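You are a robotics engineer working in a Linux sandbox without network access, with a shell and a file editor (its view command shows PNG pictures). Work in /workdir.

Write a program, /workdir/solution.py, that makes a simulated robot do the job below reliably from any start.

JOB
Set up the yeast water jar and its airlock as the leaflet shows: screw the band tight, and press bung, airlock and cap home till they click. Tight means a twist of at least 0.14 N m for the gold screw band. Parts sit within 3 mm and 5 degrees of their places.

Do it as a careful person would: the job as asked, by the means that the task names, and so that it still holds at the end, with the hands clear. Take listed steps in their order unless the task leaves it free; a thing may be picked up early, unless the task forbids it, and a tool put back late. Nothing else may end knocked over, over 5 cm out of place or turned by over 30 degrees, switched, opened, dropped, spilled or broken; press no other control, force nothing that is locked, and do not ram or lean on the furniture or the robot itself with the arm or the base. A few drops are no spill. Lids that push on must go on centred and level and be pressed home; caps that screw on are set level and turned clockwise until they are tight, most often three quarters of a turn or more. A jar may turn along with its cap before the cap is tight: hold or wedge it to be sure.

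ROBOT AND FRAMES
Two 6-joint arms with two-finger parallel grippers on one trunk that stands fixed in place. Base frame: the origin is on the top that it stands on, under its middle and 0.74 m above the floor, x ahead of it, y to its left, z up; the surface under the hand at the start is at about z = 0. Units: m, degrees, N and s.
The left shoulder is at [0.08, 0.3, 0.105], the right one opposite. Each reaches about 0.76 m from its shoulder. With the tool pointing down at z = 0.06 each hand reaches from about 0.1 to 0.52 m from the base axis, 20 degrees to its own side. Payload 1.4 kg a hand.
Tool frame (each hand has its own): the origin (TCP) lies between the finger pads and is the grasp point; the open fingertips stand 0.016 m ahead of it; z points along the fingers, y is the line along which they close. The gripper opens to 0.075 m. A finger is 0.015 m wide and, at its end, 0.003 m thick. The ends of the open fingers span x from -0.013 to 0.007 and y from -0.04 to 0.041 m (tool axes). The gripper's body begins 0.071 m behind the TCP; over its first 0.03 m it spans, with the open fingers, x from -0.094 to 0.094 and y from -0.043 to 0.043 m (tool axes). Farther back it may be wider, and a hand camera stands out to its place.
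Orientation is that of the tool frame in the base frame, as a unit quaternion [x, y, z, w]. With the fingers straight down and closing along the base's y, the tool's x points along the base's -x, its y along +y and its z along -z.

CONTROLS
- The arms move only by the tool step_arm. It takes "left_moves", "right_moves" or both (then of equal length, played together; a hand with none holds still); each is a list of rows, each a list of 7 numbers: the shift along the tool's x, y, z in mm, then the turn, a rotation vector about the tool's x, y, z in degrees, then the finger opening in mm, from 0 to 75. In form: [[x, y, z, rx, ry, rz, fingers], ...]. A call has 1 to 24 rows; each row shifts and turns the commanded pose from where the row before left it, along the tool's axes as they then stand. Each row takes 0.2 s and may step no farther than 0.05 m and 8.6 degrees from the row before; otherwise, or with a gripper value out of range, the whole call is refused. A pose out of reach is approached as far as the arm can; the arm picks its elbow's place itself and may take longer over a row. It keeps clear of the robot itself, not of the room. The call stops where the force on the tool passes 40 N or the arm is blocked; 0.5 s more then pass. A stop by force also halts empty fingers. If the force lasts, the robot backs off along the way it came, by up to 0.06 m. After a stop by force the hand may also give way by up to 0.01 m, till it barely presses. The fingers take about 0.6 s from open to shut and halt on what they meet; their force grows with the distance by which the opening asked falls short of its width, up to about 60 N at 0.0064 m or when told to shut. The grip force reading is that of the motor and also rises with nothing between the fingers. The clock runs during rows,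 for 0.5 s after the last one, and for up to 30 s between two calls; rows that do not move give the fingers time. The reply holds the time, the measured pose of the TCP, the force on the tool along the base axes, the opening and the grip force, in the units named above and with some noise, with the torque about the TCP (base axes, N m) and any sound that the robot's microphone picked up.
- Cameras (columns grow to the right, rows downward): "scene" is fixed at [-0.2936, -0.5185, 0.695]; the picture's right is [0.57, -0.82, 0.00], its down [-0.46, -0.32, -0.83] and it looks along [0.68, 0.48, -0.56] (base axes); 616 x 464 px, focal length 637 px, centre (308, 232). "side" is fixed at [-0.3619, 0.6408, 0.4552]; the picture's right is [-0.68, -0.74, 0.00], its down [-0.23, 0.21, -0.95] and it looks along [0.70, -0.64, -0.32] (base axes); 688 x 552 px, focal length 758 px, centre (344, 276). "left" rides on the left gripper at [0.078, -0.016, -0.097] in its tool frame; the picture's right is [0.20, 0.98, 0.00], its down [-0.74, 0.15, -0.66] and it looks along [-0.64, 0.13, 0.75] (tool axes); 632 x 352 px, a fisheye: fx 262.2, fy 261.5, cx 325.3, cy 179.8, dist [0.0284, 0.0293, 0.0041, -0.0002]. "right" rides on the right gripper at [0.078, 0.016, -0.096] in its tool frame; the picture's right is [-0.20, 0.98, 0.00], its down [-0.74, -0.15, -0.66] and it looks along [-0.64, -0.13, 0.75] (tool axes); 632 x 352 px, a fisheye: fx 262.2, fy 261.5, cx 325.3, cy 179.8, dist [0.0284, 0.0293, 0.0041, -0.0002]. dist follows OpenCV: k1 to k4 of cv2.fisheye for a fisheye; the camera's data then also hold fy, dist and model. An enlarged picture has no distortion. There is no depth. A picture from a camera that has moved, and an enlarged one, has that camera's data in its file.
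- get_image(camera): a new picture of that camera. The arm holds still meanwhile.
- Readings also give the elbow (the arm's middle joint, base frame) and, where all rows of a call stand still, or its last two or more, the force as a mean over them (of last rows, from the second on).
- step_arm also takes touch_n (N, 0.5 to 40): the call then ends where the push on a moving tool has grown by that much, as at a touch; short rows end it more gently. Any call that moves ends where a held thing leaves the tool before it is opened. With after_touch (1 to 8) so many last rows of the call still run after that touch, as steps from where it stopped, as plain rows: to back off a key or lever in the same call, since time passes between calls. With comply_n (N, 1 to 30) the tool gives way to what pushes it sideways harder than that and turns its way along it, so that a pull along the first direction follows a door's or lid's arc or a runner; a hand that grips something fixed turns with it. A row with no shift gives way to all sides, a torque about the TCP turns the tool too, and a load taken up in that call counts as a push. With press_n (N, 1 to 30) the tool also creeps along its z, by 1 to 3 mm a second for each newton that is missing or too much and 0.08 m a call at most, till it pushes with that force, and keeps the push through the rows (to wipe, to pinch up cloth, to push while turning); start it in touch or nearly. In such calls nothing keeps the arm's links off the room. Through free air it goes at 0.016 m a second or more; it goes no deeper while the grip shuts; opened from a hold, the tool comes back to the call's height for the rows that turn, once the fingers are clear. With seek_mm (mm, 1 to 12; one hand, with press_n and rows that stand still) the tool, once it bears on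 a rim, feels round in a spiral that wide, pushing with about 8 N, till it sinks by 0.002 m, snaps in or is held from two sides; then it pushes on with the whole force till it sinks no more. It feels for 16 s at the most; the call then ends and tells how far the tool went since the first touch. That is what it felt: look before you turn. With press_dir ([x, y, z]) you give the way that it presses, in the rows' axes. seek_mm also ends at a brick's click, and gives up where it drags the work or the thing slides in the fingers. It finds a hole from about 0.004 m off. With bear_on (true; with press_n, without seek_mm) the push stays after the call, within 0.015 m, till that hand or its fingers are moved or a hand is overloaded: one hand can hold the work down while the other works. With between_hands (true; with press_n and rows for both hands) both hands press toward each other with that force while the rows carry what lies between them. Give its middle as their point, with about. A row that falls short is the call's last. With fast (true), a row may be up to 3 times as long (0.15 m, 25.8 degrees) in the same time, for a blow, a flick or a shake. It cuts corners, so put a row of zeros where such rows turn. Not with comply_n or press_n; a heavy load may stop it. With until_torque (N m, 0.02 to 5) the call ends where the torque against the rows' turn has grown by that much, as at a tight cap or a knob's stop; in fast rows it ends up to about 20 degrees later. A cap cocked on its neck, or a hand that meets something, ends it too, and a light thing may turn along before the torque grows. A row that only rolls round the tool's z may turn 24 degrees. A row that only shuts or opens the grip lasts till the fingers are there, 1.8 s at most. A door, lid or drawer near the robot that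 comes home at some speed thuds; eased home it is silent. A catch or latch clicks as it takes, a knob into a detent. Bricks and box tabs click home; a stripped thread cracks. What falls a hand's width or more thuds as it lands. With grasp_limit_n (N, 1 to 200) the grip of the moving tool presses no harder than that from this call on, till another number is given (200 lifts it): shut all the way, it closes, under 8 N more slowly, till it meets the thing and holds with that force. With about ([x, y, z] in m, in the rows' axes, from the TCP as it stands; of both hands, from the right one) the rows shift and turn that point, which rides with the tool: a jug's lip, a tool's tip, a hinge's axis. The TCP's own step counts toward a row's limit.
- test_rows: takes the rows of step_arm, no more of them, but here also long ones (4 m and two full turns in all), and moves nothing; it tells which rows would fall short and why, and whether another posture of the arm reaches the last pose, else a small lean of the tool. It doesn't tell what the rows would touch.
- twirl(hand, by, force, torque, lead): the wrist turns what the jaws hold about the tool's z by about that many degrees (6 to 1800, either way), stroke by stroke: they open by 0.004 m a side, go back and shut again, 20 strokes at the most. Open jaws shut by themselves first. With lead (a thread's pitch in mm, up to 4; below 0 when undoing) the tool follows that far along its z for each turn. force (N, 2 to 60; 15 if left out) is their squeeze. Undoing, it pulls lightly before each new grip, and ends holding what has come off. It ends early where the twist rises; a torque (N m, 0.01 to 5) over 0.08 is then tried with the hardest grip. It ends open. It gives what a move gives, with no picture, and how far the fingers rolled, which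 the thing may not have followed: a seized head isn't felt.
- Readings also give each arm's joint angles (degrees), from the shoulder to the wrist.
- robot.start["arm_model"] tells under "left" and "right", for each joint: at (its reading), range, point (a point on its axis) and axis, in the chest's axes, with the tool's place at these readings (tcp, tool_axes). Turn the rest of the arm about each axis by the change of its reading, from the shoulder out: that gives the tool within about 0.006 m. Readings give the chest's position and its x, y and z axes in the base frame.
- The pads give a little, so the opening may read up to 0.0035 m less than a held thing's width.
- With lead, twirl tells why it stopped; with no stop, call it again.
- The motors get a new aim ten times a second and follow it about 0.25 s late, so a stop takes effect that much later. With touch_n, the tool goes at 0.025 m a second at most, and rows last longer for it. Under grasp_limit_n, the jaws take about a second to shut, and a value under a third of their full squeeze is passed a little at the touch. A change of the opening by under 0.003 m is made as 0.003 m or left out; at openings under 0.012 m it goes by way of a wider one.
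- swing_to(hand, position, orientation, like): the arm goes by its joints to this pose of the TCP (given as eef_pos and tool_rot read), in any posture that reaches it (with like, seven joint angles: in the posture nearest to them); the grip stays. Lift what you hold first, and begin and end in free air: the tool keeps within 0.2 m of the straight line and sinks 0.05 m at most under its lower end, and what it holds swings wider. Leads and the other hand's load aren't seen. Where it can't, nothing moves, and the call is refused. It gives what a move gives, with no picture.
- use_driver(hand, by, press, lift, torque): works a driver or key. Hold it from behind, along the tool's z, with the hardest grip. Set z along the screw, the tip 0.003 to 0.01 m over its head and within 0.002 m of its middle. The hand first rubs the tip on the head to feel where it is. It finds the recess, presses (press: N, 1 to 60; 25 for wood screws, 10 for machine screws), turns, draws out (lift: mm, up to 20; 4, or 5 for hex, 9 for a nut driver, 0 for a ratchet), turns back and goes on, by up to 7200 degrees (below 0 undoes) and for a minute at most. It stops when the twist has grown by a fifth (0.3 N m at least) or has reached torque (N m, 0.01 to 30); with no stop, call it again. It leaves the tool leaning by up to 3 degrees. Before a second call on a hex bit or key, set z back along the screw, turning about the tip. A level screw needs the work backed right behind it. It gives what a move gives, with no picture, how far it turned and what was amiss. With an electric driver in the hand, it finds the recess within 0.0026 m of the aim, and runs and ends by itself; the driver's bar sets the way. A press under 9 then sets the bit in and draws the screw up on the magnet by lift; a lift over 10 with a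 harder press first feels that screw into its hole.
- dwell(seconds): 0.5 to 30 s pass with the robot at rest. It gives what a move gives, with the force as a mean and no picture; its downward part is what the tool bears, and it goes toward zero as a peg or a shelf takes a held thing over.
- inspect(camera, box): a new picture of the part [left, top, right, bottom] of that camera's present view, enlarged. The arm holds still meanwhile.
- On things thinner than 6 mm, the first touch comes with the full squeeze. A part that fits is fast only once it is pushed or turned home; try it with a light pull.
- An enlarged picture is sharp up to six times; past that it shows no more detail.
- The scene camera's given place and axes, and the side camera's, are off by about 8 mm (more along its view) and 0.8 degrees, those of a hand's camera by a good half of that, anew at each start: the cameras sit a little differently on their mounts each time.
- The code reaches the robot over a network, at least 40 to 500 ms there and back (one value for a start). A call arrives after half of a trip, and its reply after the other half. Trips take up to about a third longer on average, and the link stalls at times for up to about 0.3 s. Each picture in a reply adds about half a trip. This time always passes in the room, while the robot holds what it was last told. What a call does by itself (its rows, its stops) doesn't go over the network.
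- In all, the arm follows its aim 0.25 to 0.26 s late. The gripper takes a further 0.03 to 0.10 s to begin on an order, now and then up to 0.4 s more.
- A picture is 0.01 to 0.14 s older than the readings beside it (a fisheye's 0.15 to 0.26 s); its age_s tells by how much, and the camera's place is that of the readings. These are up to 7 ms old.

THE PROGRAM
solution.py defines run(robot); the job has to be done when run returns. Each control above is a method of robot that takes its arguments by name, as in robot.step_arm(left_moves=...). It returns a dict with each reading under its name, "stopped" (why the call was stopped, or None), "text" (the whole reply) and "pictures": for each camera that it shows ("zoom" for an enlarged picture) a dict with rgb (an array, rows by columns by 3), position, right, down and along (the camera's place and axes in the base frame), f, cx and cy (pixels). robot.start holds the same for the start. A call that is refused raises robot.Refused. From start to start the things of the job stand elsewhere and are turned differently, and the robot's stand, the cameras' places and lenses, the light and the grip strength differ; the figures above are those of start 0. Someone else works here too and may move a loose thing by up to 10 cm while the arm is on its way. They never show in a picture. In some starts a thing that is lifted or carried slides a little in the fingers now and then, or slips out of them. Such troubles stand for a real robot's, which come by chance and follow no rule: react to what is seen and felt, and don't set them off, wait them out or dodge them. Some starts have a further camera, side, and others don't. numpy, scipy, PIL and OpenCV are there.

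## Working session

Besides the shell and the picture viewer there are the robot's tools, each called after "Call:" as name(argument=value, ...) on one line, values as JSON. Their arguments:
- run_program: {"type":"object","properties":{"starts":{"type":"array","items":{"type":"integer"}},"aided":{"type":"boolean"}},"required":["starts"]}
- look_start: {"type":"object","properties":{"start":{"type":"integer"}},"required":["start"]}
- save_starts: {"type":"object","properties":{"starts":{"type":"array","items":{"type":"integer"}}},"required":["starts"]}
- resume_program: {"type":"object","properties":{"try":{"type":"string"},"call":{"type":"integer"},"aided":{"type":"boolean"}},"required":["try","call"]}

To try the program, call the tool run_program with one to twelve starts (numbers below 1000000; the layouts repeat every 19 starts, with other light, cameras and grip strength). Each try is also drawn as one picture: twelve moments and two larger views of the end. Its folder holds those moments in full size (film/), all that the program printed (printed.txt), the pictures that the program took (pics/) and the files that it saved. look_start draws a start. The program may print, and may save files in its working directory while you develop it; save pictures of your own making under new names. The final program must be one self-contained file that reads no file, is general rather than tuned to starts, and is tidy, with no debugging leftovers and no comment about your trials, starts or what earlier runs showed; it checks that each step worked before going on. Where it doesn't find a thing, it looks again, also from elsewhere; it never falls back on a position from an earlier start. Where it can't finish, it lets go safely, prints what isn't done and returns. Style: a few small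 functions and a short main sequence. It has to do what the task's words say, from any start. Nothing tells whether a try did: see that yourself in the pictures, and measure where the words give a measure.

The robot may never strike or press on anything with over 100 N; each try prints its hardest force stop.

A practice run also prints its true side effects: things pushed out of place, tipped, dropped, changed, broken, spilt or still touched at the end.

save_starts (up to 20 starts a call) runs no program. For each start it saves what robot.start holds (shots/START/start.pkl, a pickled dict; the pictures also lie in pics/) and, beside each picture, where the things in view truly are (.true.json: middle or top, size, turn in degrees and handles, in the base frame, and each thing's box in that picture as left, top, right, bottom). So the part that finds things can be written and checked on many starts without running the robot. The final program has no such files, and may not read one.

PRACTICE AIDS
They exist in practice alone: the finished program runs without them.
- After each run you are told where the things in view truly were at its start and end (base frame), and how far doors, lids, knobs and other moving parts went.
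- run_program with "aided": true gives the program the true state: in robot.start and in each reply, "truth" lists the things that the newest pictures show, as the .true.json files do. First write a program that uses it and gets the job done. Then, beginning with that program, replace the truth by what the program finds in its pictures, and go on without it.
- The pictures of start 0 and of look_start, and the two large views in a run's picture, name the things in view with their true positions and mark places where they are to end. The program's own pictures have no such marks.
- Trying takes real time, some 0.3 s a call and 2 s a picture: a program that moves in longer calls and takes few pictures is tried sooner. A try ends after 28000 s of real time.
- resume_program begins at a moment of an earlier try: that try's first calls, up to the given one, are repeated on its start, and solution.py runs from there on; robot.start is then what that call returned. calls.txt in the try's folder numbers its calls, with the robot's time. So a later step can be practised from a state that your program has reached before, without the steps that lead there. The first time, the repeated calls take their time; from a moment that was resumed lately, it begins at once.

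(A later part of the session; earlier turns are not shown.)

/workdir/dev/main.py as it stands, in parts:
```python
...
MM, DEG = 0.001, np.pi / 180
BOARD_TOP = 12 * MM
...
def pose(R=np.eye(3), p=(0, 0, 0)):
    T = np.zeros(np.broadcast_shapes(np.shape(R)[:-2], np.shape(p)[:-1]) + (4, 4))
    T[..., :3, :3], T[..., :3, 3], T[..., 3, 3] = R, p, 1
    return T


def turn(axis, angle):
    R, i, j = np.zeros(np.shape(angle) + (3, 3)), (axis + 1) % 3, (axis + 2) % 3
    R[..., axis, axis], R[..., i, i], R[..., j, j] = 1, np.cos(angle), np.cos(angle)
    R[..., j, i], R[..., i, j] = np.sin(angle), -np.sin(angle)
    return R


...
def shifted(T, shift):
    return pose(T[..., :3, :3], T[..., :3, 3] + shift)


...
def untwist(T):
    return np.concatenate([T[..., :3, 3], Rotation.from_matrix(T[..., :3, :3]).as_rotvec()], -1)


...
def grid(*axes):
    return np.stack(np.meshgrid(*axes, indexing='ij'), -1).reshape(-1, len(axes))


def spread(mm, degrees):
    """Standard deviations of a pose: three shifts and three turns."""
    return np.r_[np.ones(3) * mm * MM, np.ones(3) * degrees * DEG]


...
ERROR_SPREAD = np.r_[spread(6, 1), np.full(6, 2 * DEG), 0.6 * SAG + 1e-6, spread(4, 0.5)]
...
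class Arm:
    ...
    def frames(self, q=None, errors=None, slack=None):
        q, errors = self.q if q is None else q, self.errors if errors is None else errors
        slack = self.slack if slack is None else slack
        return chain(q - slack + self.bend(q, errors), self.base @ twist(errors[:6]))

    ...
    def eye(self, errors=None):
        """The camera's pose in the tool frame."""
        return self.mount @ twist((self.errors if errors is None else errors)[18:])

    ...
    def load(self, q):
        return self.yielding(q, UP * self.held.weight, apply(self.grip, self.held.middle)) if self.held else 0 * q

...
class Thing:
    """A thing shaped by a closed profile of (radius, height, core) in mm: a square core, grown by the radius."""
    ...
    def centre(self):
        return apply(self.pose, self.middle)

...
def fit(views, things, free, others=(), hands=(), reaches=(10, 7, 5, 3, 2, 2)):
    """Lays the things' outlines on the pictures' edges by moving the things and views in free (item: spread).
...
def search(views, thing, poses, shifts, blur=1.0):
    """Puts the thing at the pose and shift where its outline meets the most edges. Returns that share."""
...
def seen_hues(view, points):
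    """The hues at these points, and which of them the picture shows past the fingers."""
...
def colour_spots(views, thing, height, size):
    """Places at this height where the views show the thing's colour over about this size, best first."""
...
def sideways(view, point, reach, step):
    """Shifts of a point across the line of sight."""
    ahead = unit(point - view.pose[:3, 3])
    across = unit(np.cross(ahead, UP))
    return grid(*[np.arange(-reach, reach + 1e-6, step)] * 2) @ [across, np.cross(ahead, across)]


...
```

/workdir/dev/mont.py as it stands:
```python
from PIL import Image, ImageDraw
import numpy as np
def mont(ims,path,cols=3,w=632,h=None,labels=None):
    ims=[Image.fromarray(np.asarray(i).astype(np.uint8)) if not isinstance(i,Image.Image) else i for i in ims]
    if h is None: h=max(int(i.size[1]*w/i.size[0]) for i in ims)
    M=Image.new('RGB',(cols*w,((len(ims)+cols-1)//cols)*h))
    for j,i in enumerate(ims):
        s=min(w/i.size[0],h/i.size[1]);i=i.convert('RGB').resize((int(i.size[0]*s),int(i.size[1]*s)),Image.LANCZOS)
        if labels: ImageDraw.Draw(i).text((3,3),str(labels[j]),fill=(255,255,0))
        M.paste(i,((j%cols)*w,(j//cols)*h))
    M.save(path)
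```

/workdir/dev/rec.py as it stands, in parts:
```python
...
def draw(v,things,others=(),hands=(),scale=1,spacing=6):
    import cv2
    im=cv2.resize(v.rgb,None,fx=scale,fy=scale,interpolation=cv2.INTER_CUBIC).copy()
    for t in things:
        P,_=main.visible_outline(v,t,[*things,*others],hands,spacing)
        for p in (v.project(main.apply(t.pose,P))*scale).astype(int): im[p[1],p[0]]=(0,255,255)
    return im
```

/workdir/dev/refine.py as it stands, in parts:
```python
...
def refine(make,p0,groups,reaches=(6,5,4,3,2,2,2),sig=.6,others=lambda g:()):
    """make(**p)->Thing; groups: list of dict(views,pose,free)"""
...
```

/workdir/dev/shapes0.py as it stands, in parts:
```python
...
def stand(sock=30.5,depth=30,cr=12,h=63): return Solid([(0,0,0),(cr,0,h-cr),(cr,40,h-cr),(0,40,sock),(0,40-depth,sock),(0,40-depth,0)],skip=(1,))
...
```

View /workdir/pics/w.png

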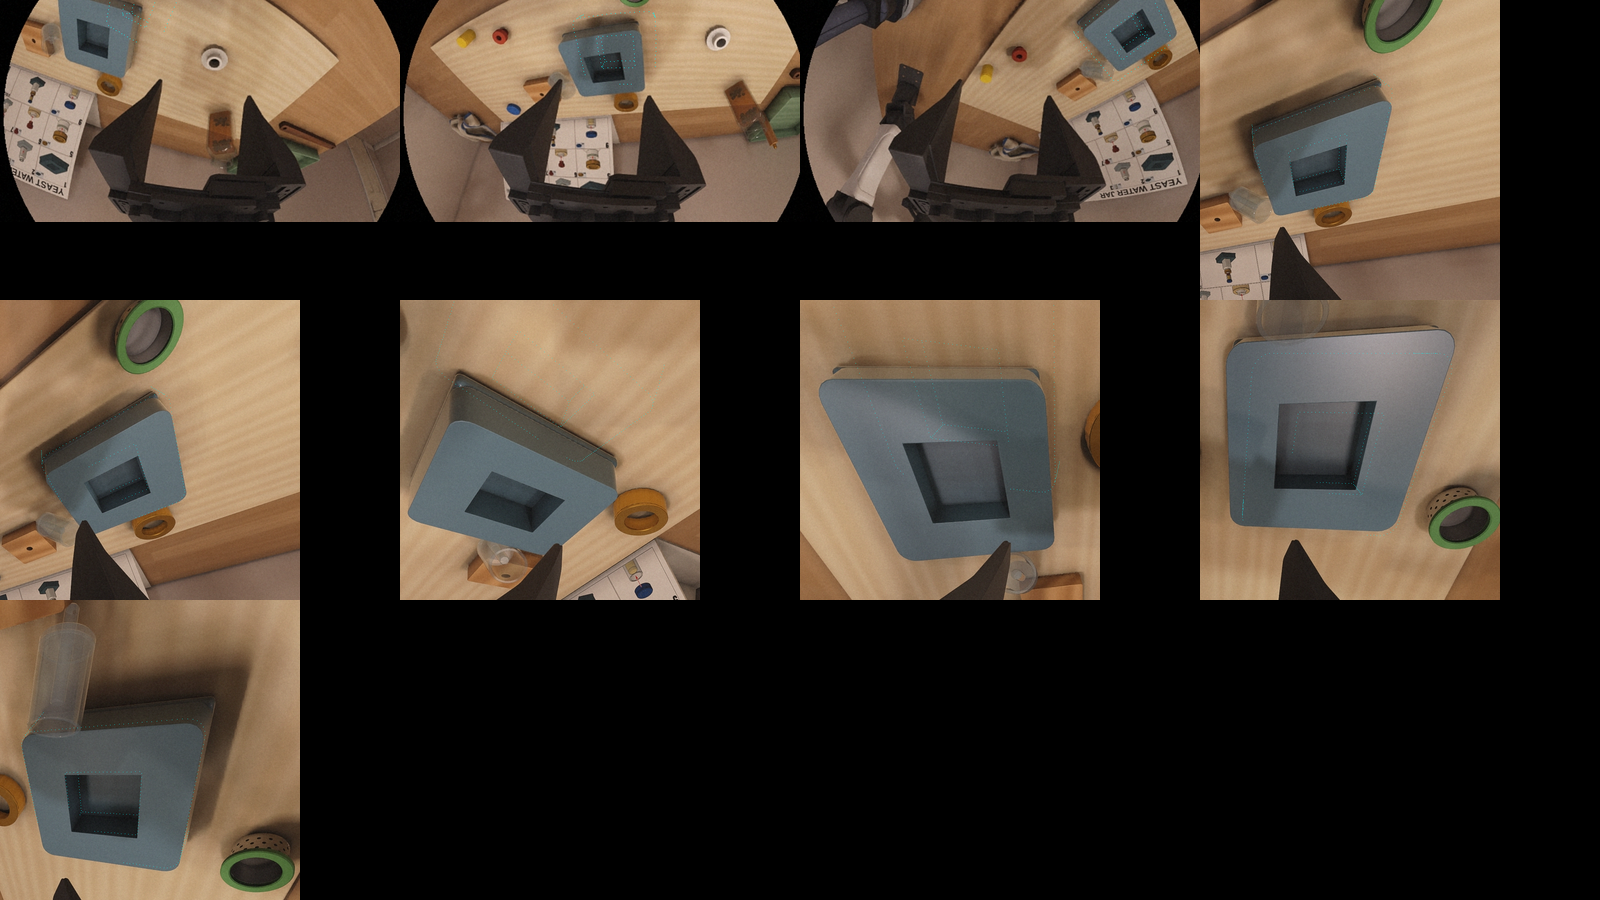

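```bash
cd /workdir && python3 - <<'E'
import sys;sys.path.insert(0,'dev')
from main import *
from rec import *
from mont import *
cell,V,D=load('runs/012_start55')
print((D['errors'][0]/ERROR_SPREAD))
for v in V: print(v.tag,(v.r['errors']/ERROR_SPREAD)[:12])
a=cell.arms[0];a.errors=np.zeros(24)
for v in V: v.pose=a.frames(v.q,a.errors,v.slack)[6]@a.eye()
middle = grid(np.arange(0.24, 0.46, 0.01), np.arange(-0.2, 0.35, 0.01), [BOARD_TOP])
a.wood = np.median(np.vstack([hue[seen] for hue, seen in (seen_hues(view, middle) for view in V[:3])]), 0)
p=colour_spots(V[:3],cell.stand,.05,.13)[0];print(p)
ims=[]
for v in V[3:]:
    cell.stand.pose=pose(p=[*p[:2],BOARD_TOP]);st=cell.stand
    poses = st.pose @ pose(turn(2, np.arange(-45, 45, 7.5) * DEG))
    s=search([v], st, poses, sideways(v, st.centre(), 0.04, 0.004), 4)
    sh=fit([v], [st], {st: spread(20, 5)}, reaches=(24, 18, 12, 8, 6, 4, 3, 2, 2))[0]
    print(round(s,2),round(sh,2),untwist(st.pose)/spread(1,1));ims.append(draw(v,[st]))
mont(ims,'pics/w.png',cols=3,w=500,h=500)
E
```

```text
[  0.    -0.     0.51  -3.26 -11.33   0.     0.     7.42   1.2   -0.21   3.32  -3.88  -0.    -2.29   0.06  -4.28  -0.91  -0.13   3.53  12.86  -4.31   1.99  -4.96  -7.05]
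over [0. 0. 0. 0. 0. 0. 0. 0. 0. 0. 0. 0.]
over [0. 0. 0. 0. 0. 0. 0. 0. 0. 0. 0. 0.]
over [0. 0. 0. 0. 0. 0. 0. 0. 0. 0. 0. 0.]
cal [0. 0. 0. 0. 0. 0. 0. 0. 0. 0. 0. 0.]
cal [-0.    0.    2.02 -0.59  0.55  0.    0.    0.06 -0.21  2.65  1.59 -0.2 ]
cal [ 0.    0.    2.43 -2.57  2.25 -0.    0.    0.69  0.15  3.55  0.02  1.04]
cal [ 0.    0.    2.43 -2.57  2.25 -0.    0.    0.69  0.15  3.55  0.02  1.04]
cal [ 0.    0.    2.43 -2.57  2.25 -0.    0.    0.69  0.15  3.55  0.02  1.04]
cal [-0.    0.    2.17 -1.24 -4.04  0.    0.    2.59  0.1   1.51  3.27  1.46]
[0.34 0.18 0.05]
0.58 0.55 [346.53 176.21   3.99  -0.8   -6.52  -5.36]
0.58 0.56 [317.51 176.21   1.93   1.81   1.93  -1.83]
0.58 0.92 [342.38 168.32  -4.09   0.72   1.88  -1.35]
0.72 0.77 [345.09 177.76   0.24   1.29   1.87  -1.78]
0.64 0.74 [344.16 177.29   0.45   1.1    2.15  -1.99]
0.59 0.87 [351.86 184.55   2.94   2.44   1.74  -1.62]
```

View /workdir/pics/w.png

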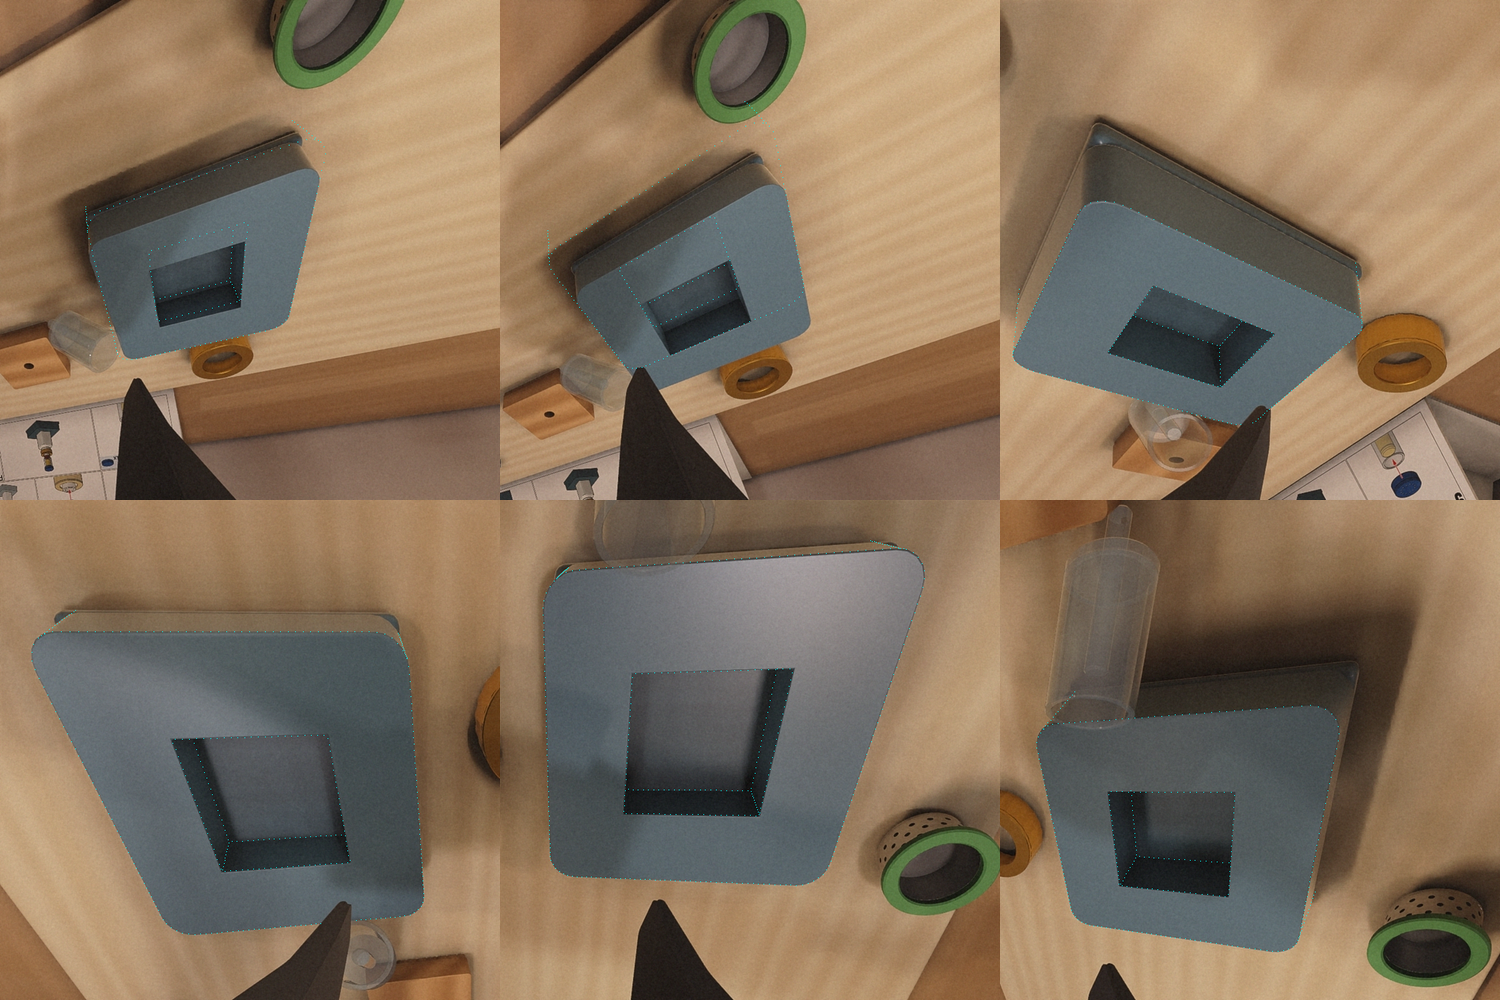

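```bash
cd /workdir && python3 - <<'E'
import sys;sys.path.insert(0,'dev')
from main import *
from rec import *
from mont import *
ims=[]
for d in ('runs/012_start57','runs/012_start37'):
    cell,V,D=load(d)
    vs=[v for v in V if v.tag=='airlock']
    for v in vs[:1]+vs[2:5]: ims.append(v.rgb);print(v.rgb.shape,v.f)
mont(ims,'pics/w.png',cols=4,w=500,h=500)
E
```

```text
(632, 632, 3) [820. 820.]
(632, 632, 3) [983.8 983.8]
(632, 632, 3) [927.5 927.5]
(632, 632, 3) [1104.2 1104.2]
(632, 632, 3) [967.9 967.9]
(632, 632, 3) [1063.4 1063.4]
(632, 632, 3) [875.7 875.7]
(632, 632, 3) [1072.5 1072.5]
```

View /workdir/pics/w.png

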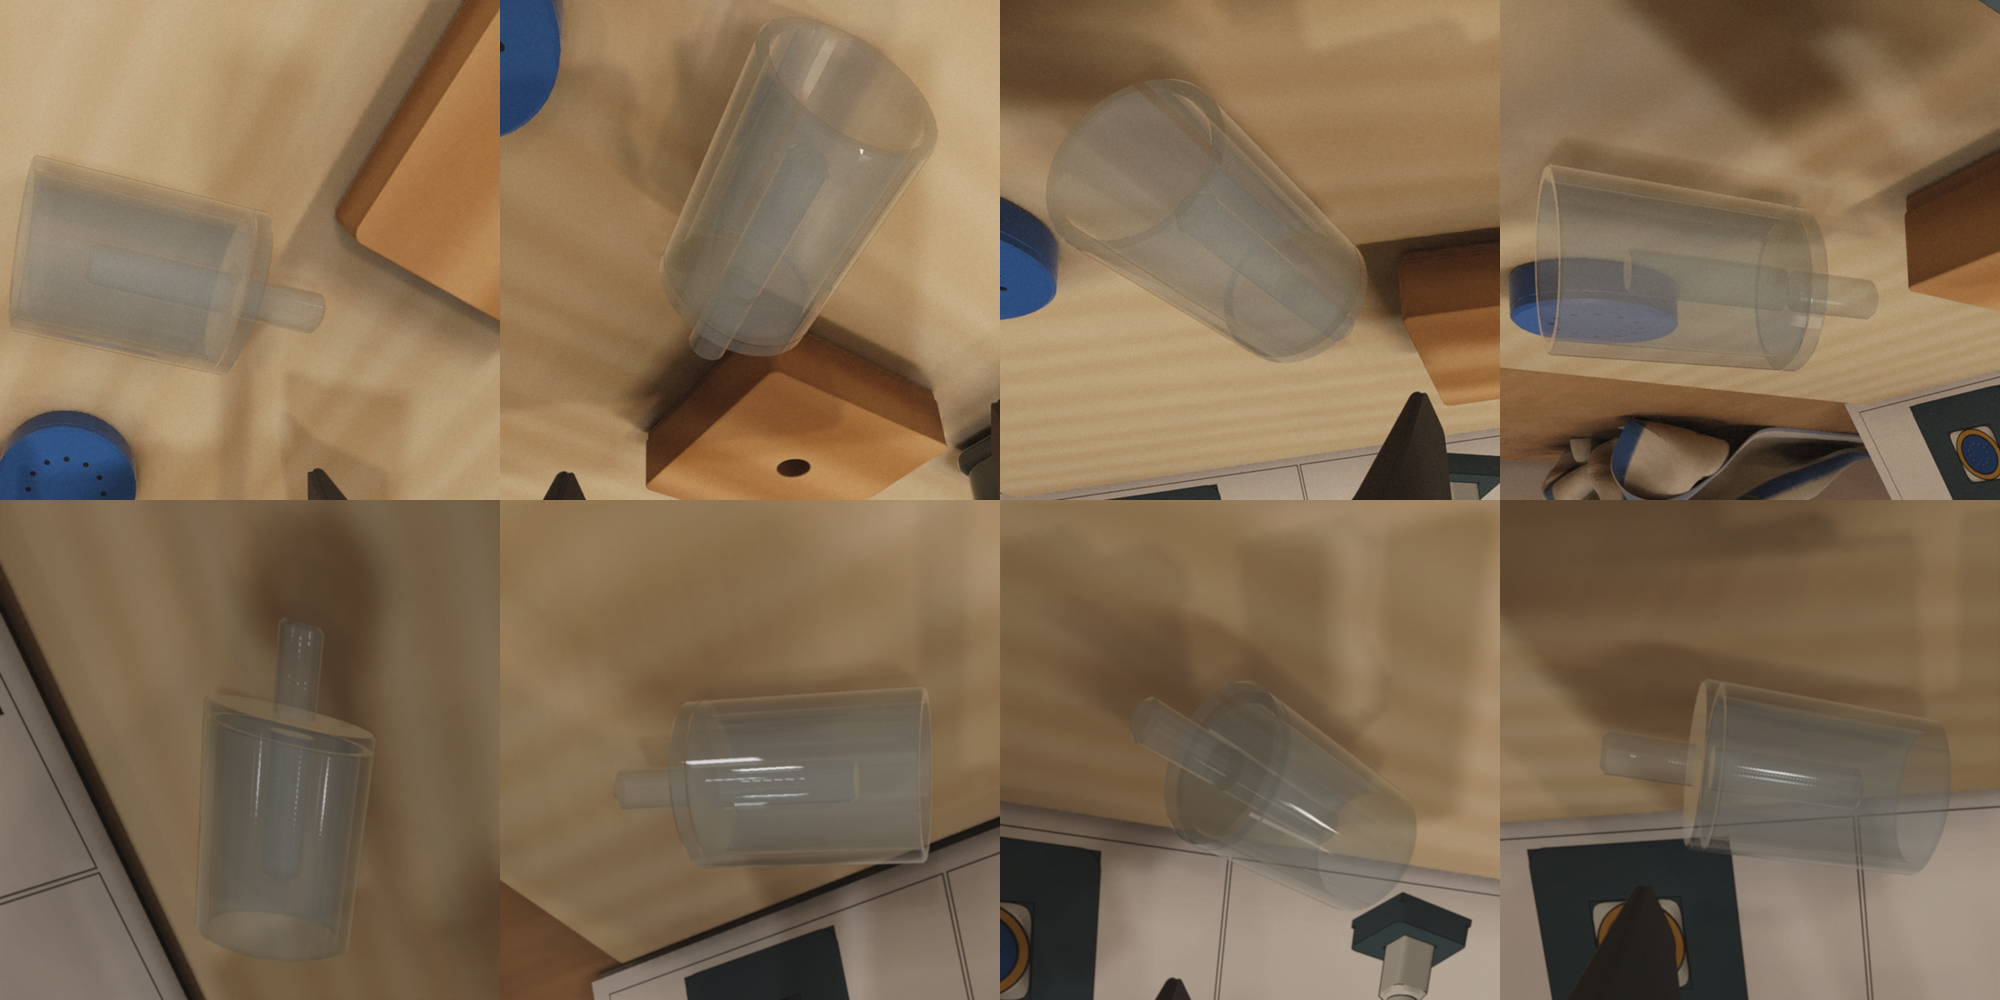

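```bash
cd /workdir && cat > dev/v5.py <<'E'
from refine import *
def make(rs,zs,rc,zt,ri,zf,rr,zr,ch): return Thing('airlock',[(0,0),(rs-ch,0),(rs,ch),(rs,zs),(rc,zs),(rc,zt),(ri,zt),(ri,zf),(rr,zf),(rr,zr),(0,zr)],clear=True)
p0=dict(rs=4.7,zs=18.5,rc=19,zt=75,ri=17,zf=21.5,rr=5,zr=57,ch=1)
G=[]
for d in ('runs/012_start57','runs/012_start37'):
    cell,V,D=load('/workdir/'+d);vs=[v for v in V if v.tag=='airlock'];th=make(**p0);T=cell.airlock.pose
    s=search(vs,th,[T,T@pose(turn(0,np.pi),2*th.middle)],grid(np.arange(-.012,.012,.001),np.arange(-.012,.012,.001),[0]),4)
    sh=fit(vs,[th],{th:spread(3,[2,2,.01]),**{v:spread(.4,.12) for v in vs}},reaches=(12,8,6,4,3))
    print(s,sh,th.centre()*1e3,th.pose[:3,2],T[:3,2])
    G.append(dict(views=vs,pose=th.pose,free=spread(3,[2,2,.01])))
p=refine(make,p0,G,reaches=(10,8,6,5,4,3,2,2),sig=1.5)
ims=[]
for g in G:
    th=make(**p);th.pose=g['pose']
    for v in g['views'][2:5]: ims.append(draw(v,[th]))
mont(ims,'/workdir/pics/w.png',cols=3,w=632,h=632)
E
cd dev; python3 v5.py
```

```text
0.3259750313229031 [0.34] [ 332.72 -159.58   31.3 ] [-0.98 -0.21  0.01] [-0.98 -0.21  0.  ]
0.37948408126831057 [0.31] [ 436.29 -278.72   30.86] [0.44 0.9  0.  ] [0.45 0.89 0.  ]
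rs=4.89(0.01) zs=19.00(0.04) rc=19.04(0.01) zt=74.86(0.05) ri=17.21(0.01) zf=21.61(0.04) rr=4.71(0.01) zr=57.29(0.06) ch=0.61(0.04) [0.38 0.39]
```

View /workdir/pics/w.png

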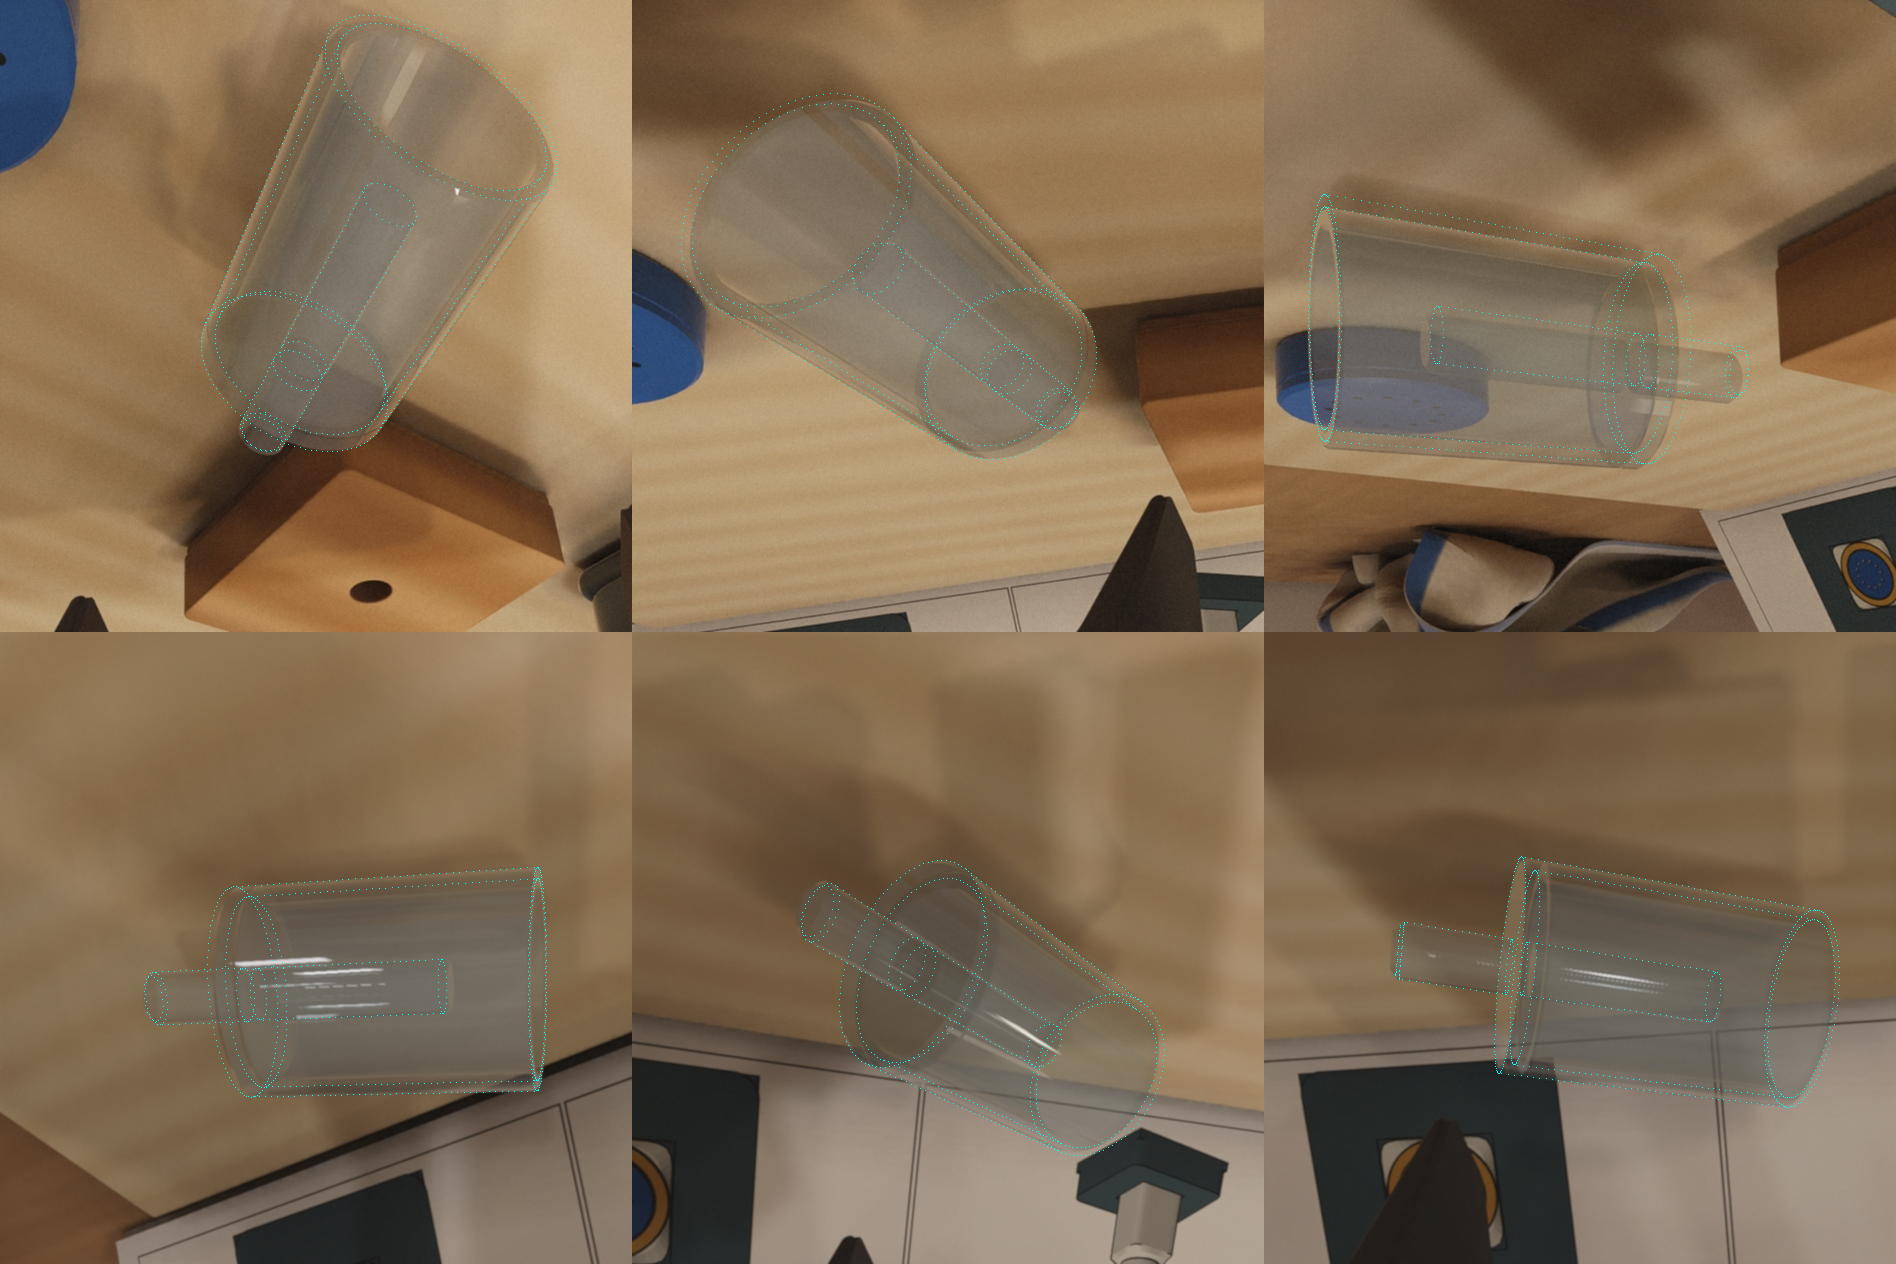

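```bash
cd /workdir && cat > dev/v5.py <<'E'
from refine import *
def align(v,th,reach=.003):
    T=th.pose
    search([v],th,[T],sideways(v,th.centre(),reach,.00015),1.2)
    v.pose=shifted(v.pose,T[:3,3]-th.pose[:3,3]);th.pose=T
if __name__=='__main__':
  def make(rs,zs,rc,zt,ri,zf,rr,zr,ch): return Thing('airlock',[(0,0),(rs-ch,0),(rs,ch),(rs,zs),(rc,zs),(rc,zt),(ri,zt),(ri,zf),(rr,zf),(rr,zr),(0,zr)],clear=True)
  p=dict(rs=4.85,zs=19,rc=19,zt=75,ri=17.,zf=22,rr=4.9,zr=58.5,ch=1)
  G=[]
  for d in ('runs/012_start57','runs/012_start37'):
    cell,V,D=load('/workdir/'+d);vs=[v for v in V if v.tag=='airlock'];th=make(**p);T=cell.airlock.pose
    s=search(vs,th,[T],grid(np.arange(-.012,.012,.001),np.arange(-.012,.012,.001),[0]),4)
    for v in vs:
        P=v.pose;align(v,th);print(np.round((v.pose-P)[:3,3]*1e3,1),end='')
    sh=fit(vs,[th],{th:spread(3,[2,2,.01]),**{v:spread(.4,.12) for v in vs}},reaches=(4,3,3))
    print(sh)
    G.append(dict(views=vs,pose=th.pose,free=spread(3,[2,2,.01])))
  for it in range(2):
    p=refine(make,p,G,reaches=(5,4,3,2,2),sig=1.5)
    for g in G:
        th=make(**p);th.pose=g['pose']
        for v in g['views']: align(v,th)
  ims=[]
  for g in G:
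    th=make(**p);th.pose=g['pose']
    for v in g['views'][3:5]: ims.append(draw(v,[th],scale=1.5))
  mont(ims,'/workdir/pics/w.png',cols=2,w=800,h=800)
E
cd dev; python3 v5.py
```

```text
[ 1.5 -0.2  0.4][-0.1 -0.2 -0.1][-0.1 -0.1 -0.1][-0.6 -0.1 -0.8][ 0.   0.6 -1.6][ 1.   2.2 -1.7][0.42]
[-0.1  0.4  0. ][ 0.   0.1 -0.1][-0.   0.3 -0.2][-0.4 -0.6 -0.9][ 0.2 -0.8  0.8][0.9 0.1 0. ][0.33]
rs=4.87(0.01) zs=19.04(0.04) rc=19.01(0.01) zt=74.87(0.05) ri=17.00(0.01) zf=21.90(0.04) rr=4.95(0.02) zr=58.51(0.07) ch=0.82(0.04) [0.43 0.36]
rs=4.87(0.01) zs=18.97(0.04) rc=19.02(0.01) zt=74.72(0.05) ri=16.99(0.01) zf=21.76(0.04) rr=5.02(0.01) zr=58.47(0.06) ch=0.61(0.04) [0.44 0.36]
```

View /workdir/pics/w.png

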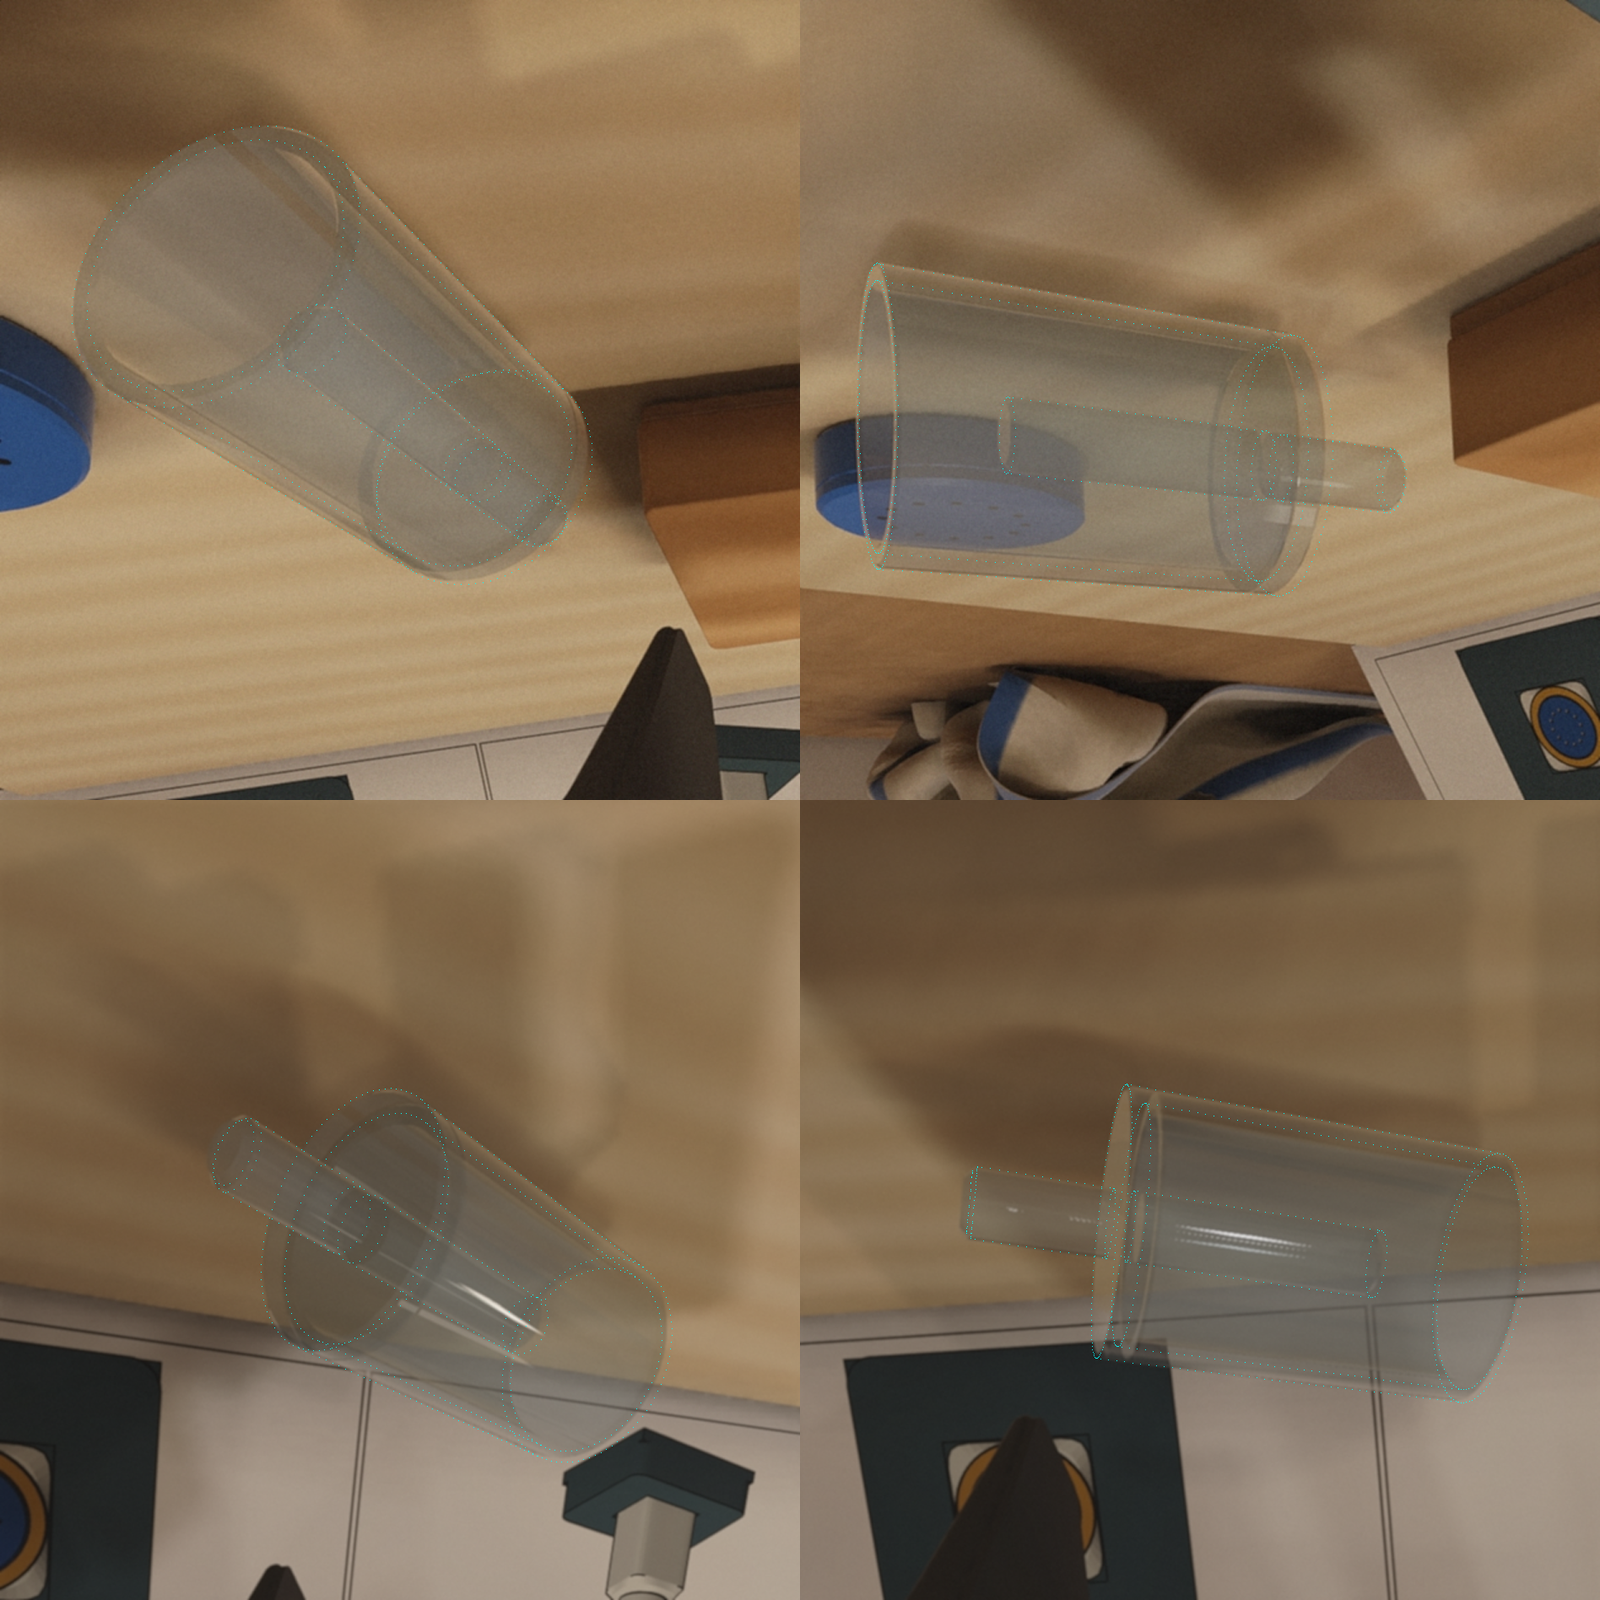

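```bash
cd /workdir/dev && sed -i 's/(rc,zs),(rc,zt)/(rc,zs),(rc,zf),(rc,zt)/; s/(rr,zr),(0,zr)\],clear=True/(rr,zr),(rr-.9,zr+.9),(0,zr+.9)],clear=True,faint=[8]/; s/zf=22,/zf=22.5,/' v5.py && python3 v5.py | tail -2
cat > v6.py <<'E'
from v5 import *
def make(h,r,zb,zn,rn,ri,zt,hl,rl,z0,z1): return Thing('jar',[(0,z0),(rl,z0,hl-rl),(rl,z1,hl-rl),(0,z1),(0,0),(r,0,h-r),(r,zb,h-r),(rn,zn),(rn,zt),(ri,zt),(ri,zn),(0,zn)],clear=True)
p=dict(h=28.8,r=8.4,zb=95,zn=105,rn=23.36,ri=19.54,zt=126,hl=25.2,rl=5,z0=3,z1=87)
G=[]
for d in ('runs/012_start57','runs/012_start37','runs/011_start38'):
    cell,V,D=load('/workdir/'+d);vs=[v for v in V if v.tag=='jar'];th=make(**p);T=cell.jar.pose
    s=search(vs,th,[T@pose(turn(2,a*DEG)) for a in (-2,0,2)],grid(np.arange(-.012,.012,.001),np.arange(-.012,.012,.001),[0]),3)
    for v in vs: align(v,th)
    sh=fit(vs,[th],{th:spread(3,[.3,.3,3]),**{v:spread(.4,.12) for v in vs}},reaches=(4,3,3))
    G.append(dict(views=vs,pose=th.pose))
for it in range(2):
    p=refine(make,p,G,reaches=(5,4,3,2,2),sig=1.5)
    for g in G:
        th=make(**p);th.pose=g['pose']
        for v in g['views']: align(v,th)
ims=[]
for g in G:
    th=make(**p);th.pose=g['pose']
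    for v in g['views'][-3::2]: ims.append(draw(v,[th]))
mont(ims,'/workdir/pics/w.png',cols=3,w=632,h=632)
E
python3 v6.py
```

```text
rs=4.88(0.01) zs=18.86(0.03) rc=19.02(0.01) zt=74.82(0.05) ri=16.97(0.02) zf=22.46(0.04) rr=4.96(0.01) zr=58.14(0.06) ch=0.72(0.04) [0.42 0.37]
rs=4.88(0.01) zs=18.83(0.03) rc=19.03(0.01) zt=74.73(0.05) ri=16.95(0.01) zf=22.53(0.04) rr=5.04(0.01) zr=57.86(0.05) ch=0.63(0.04) [0.45 0.38]
h=28.84(0.02) r=8.75(0.06) zb=94.93(0.05) zn=104.89(0.05) rn=23.40(0.01) ri=19.45(0.01) zt=125.75(0.06) hl=25.18(0.02) rl=4.01(0.07) z0=2.60(0.04) z1=86.95(0.05) [0.51 0.45 0.51]
h=28.83(0.02) r=8.50(0.05) zb=94.78(0.05) zn=104.80(0.05) rn=23.39(0.01) ri=19.43(0.01) zt=125.49(0.06) hl=25.23(0.02) rl=4.08(0.07) z0=2.38(0.04) z1=86.88(0.05) [0.52 0.45 0.5 ]
```

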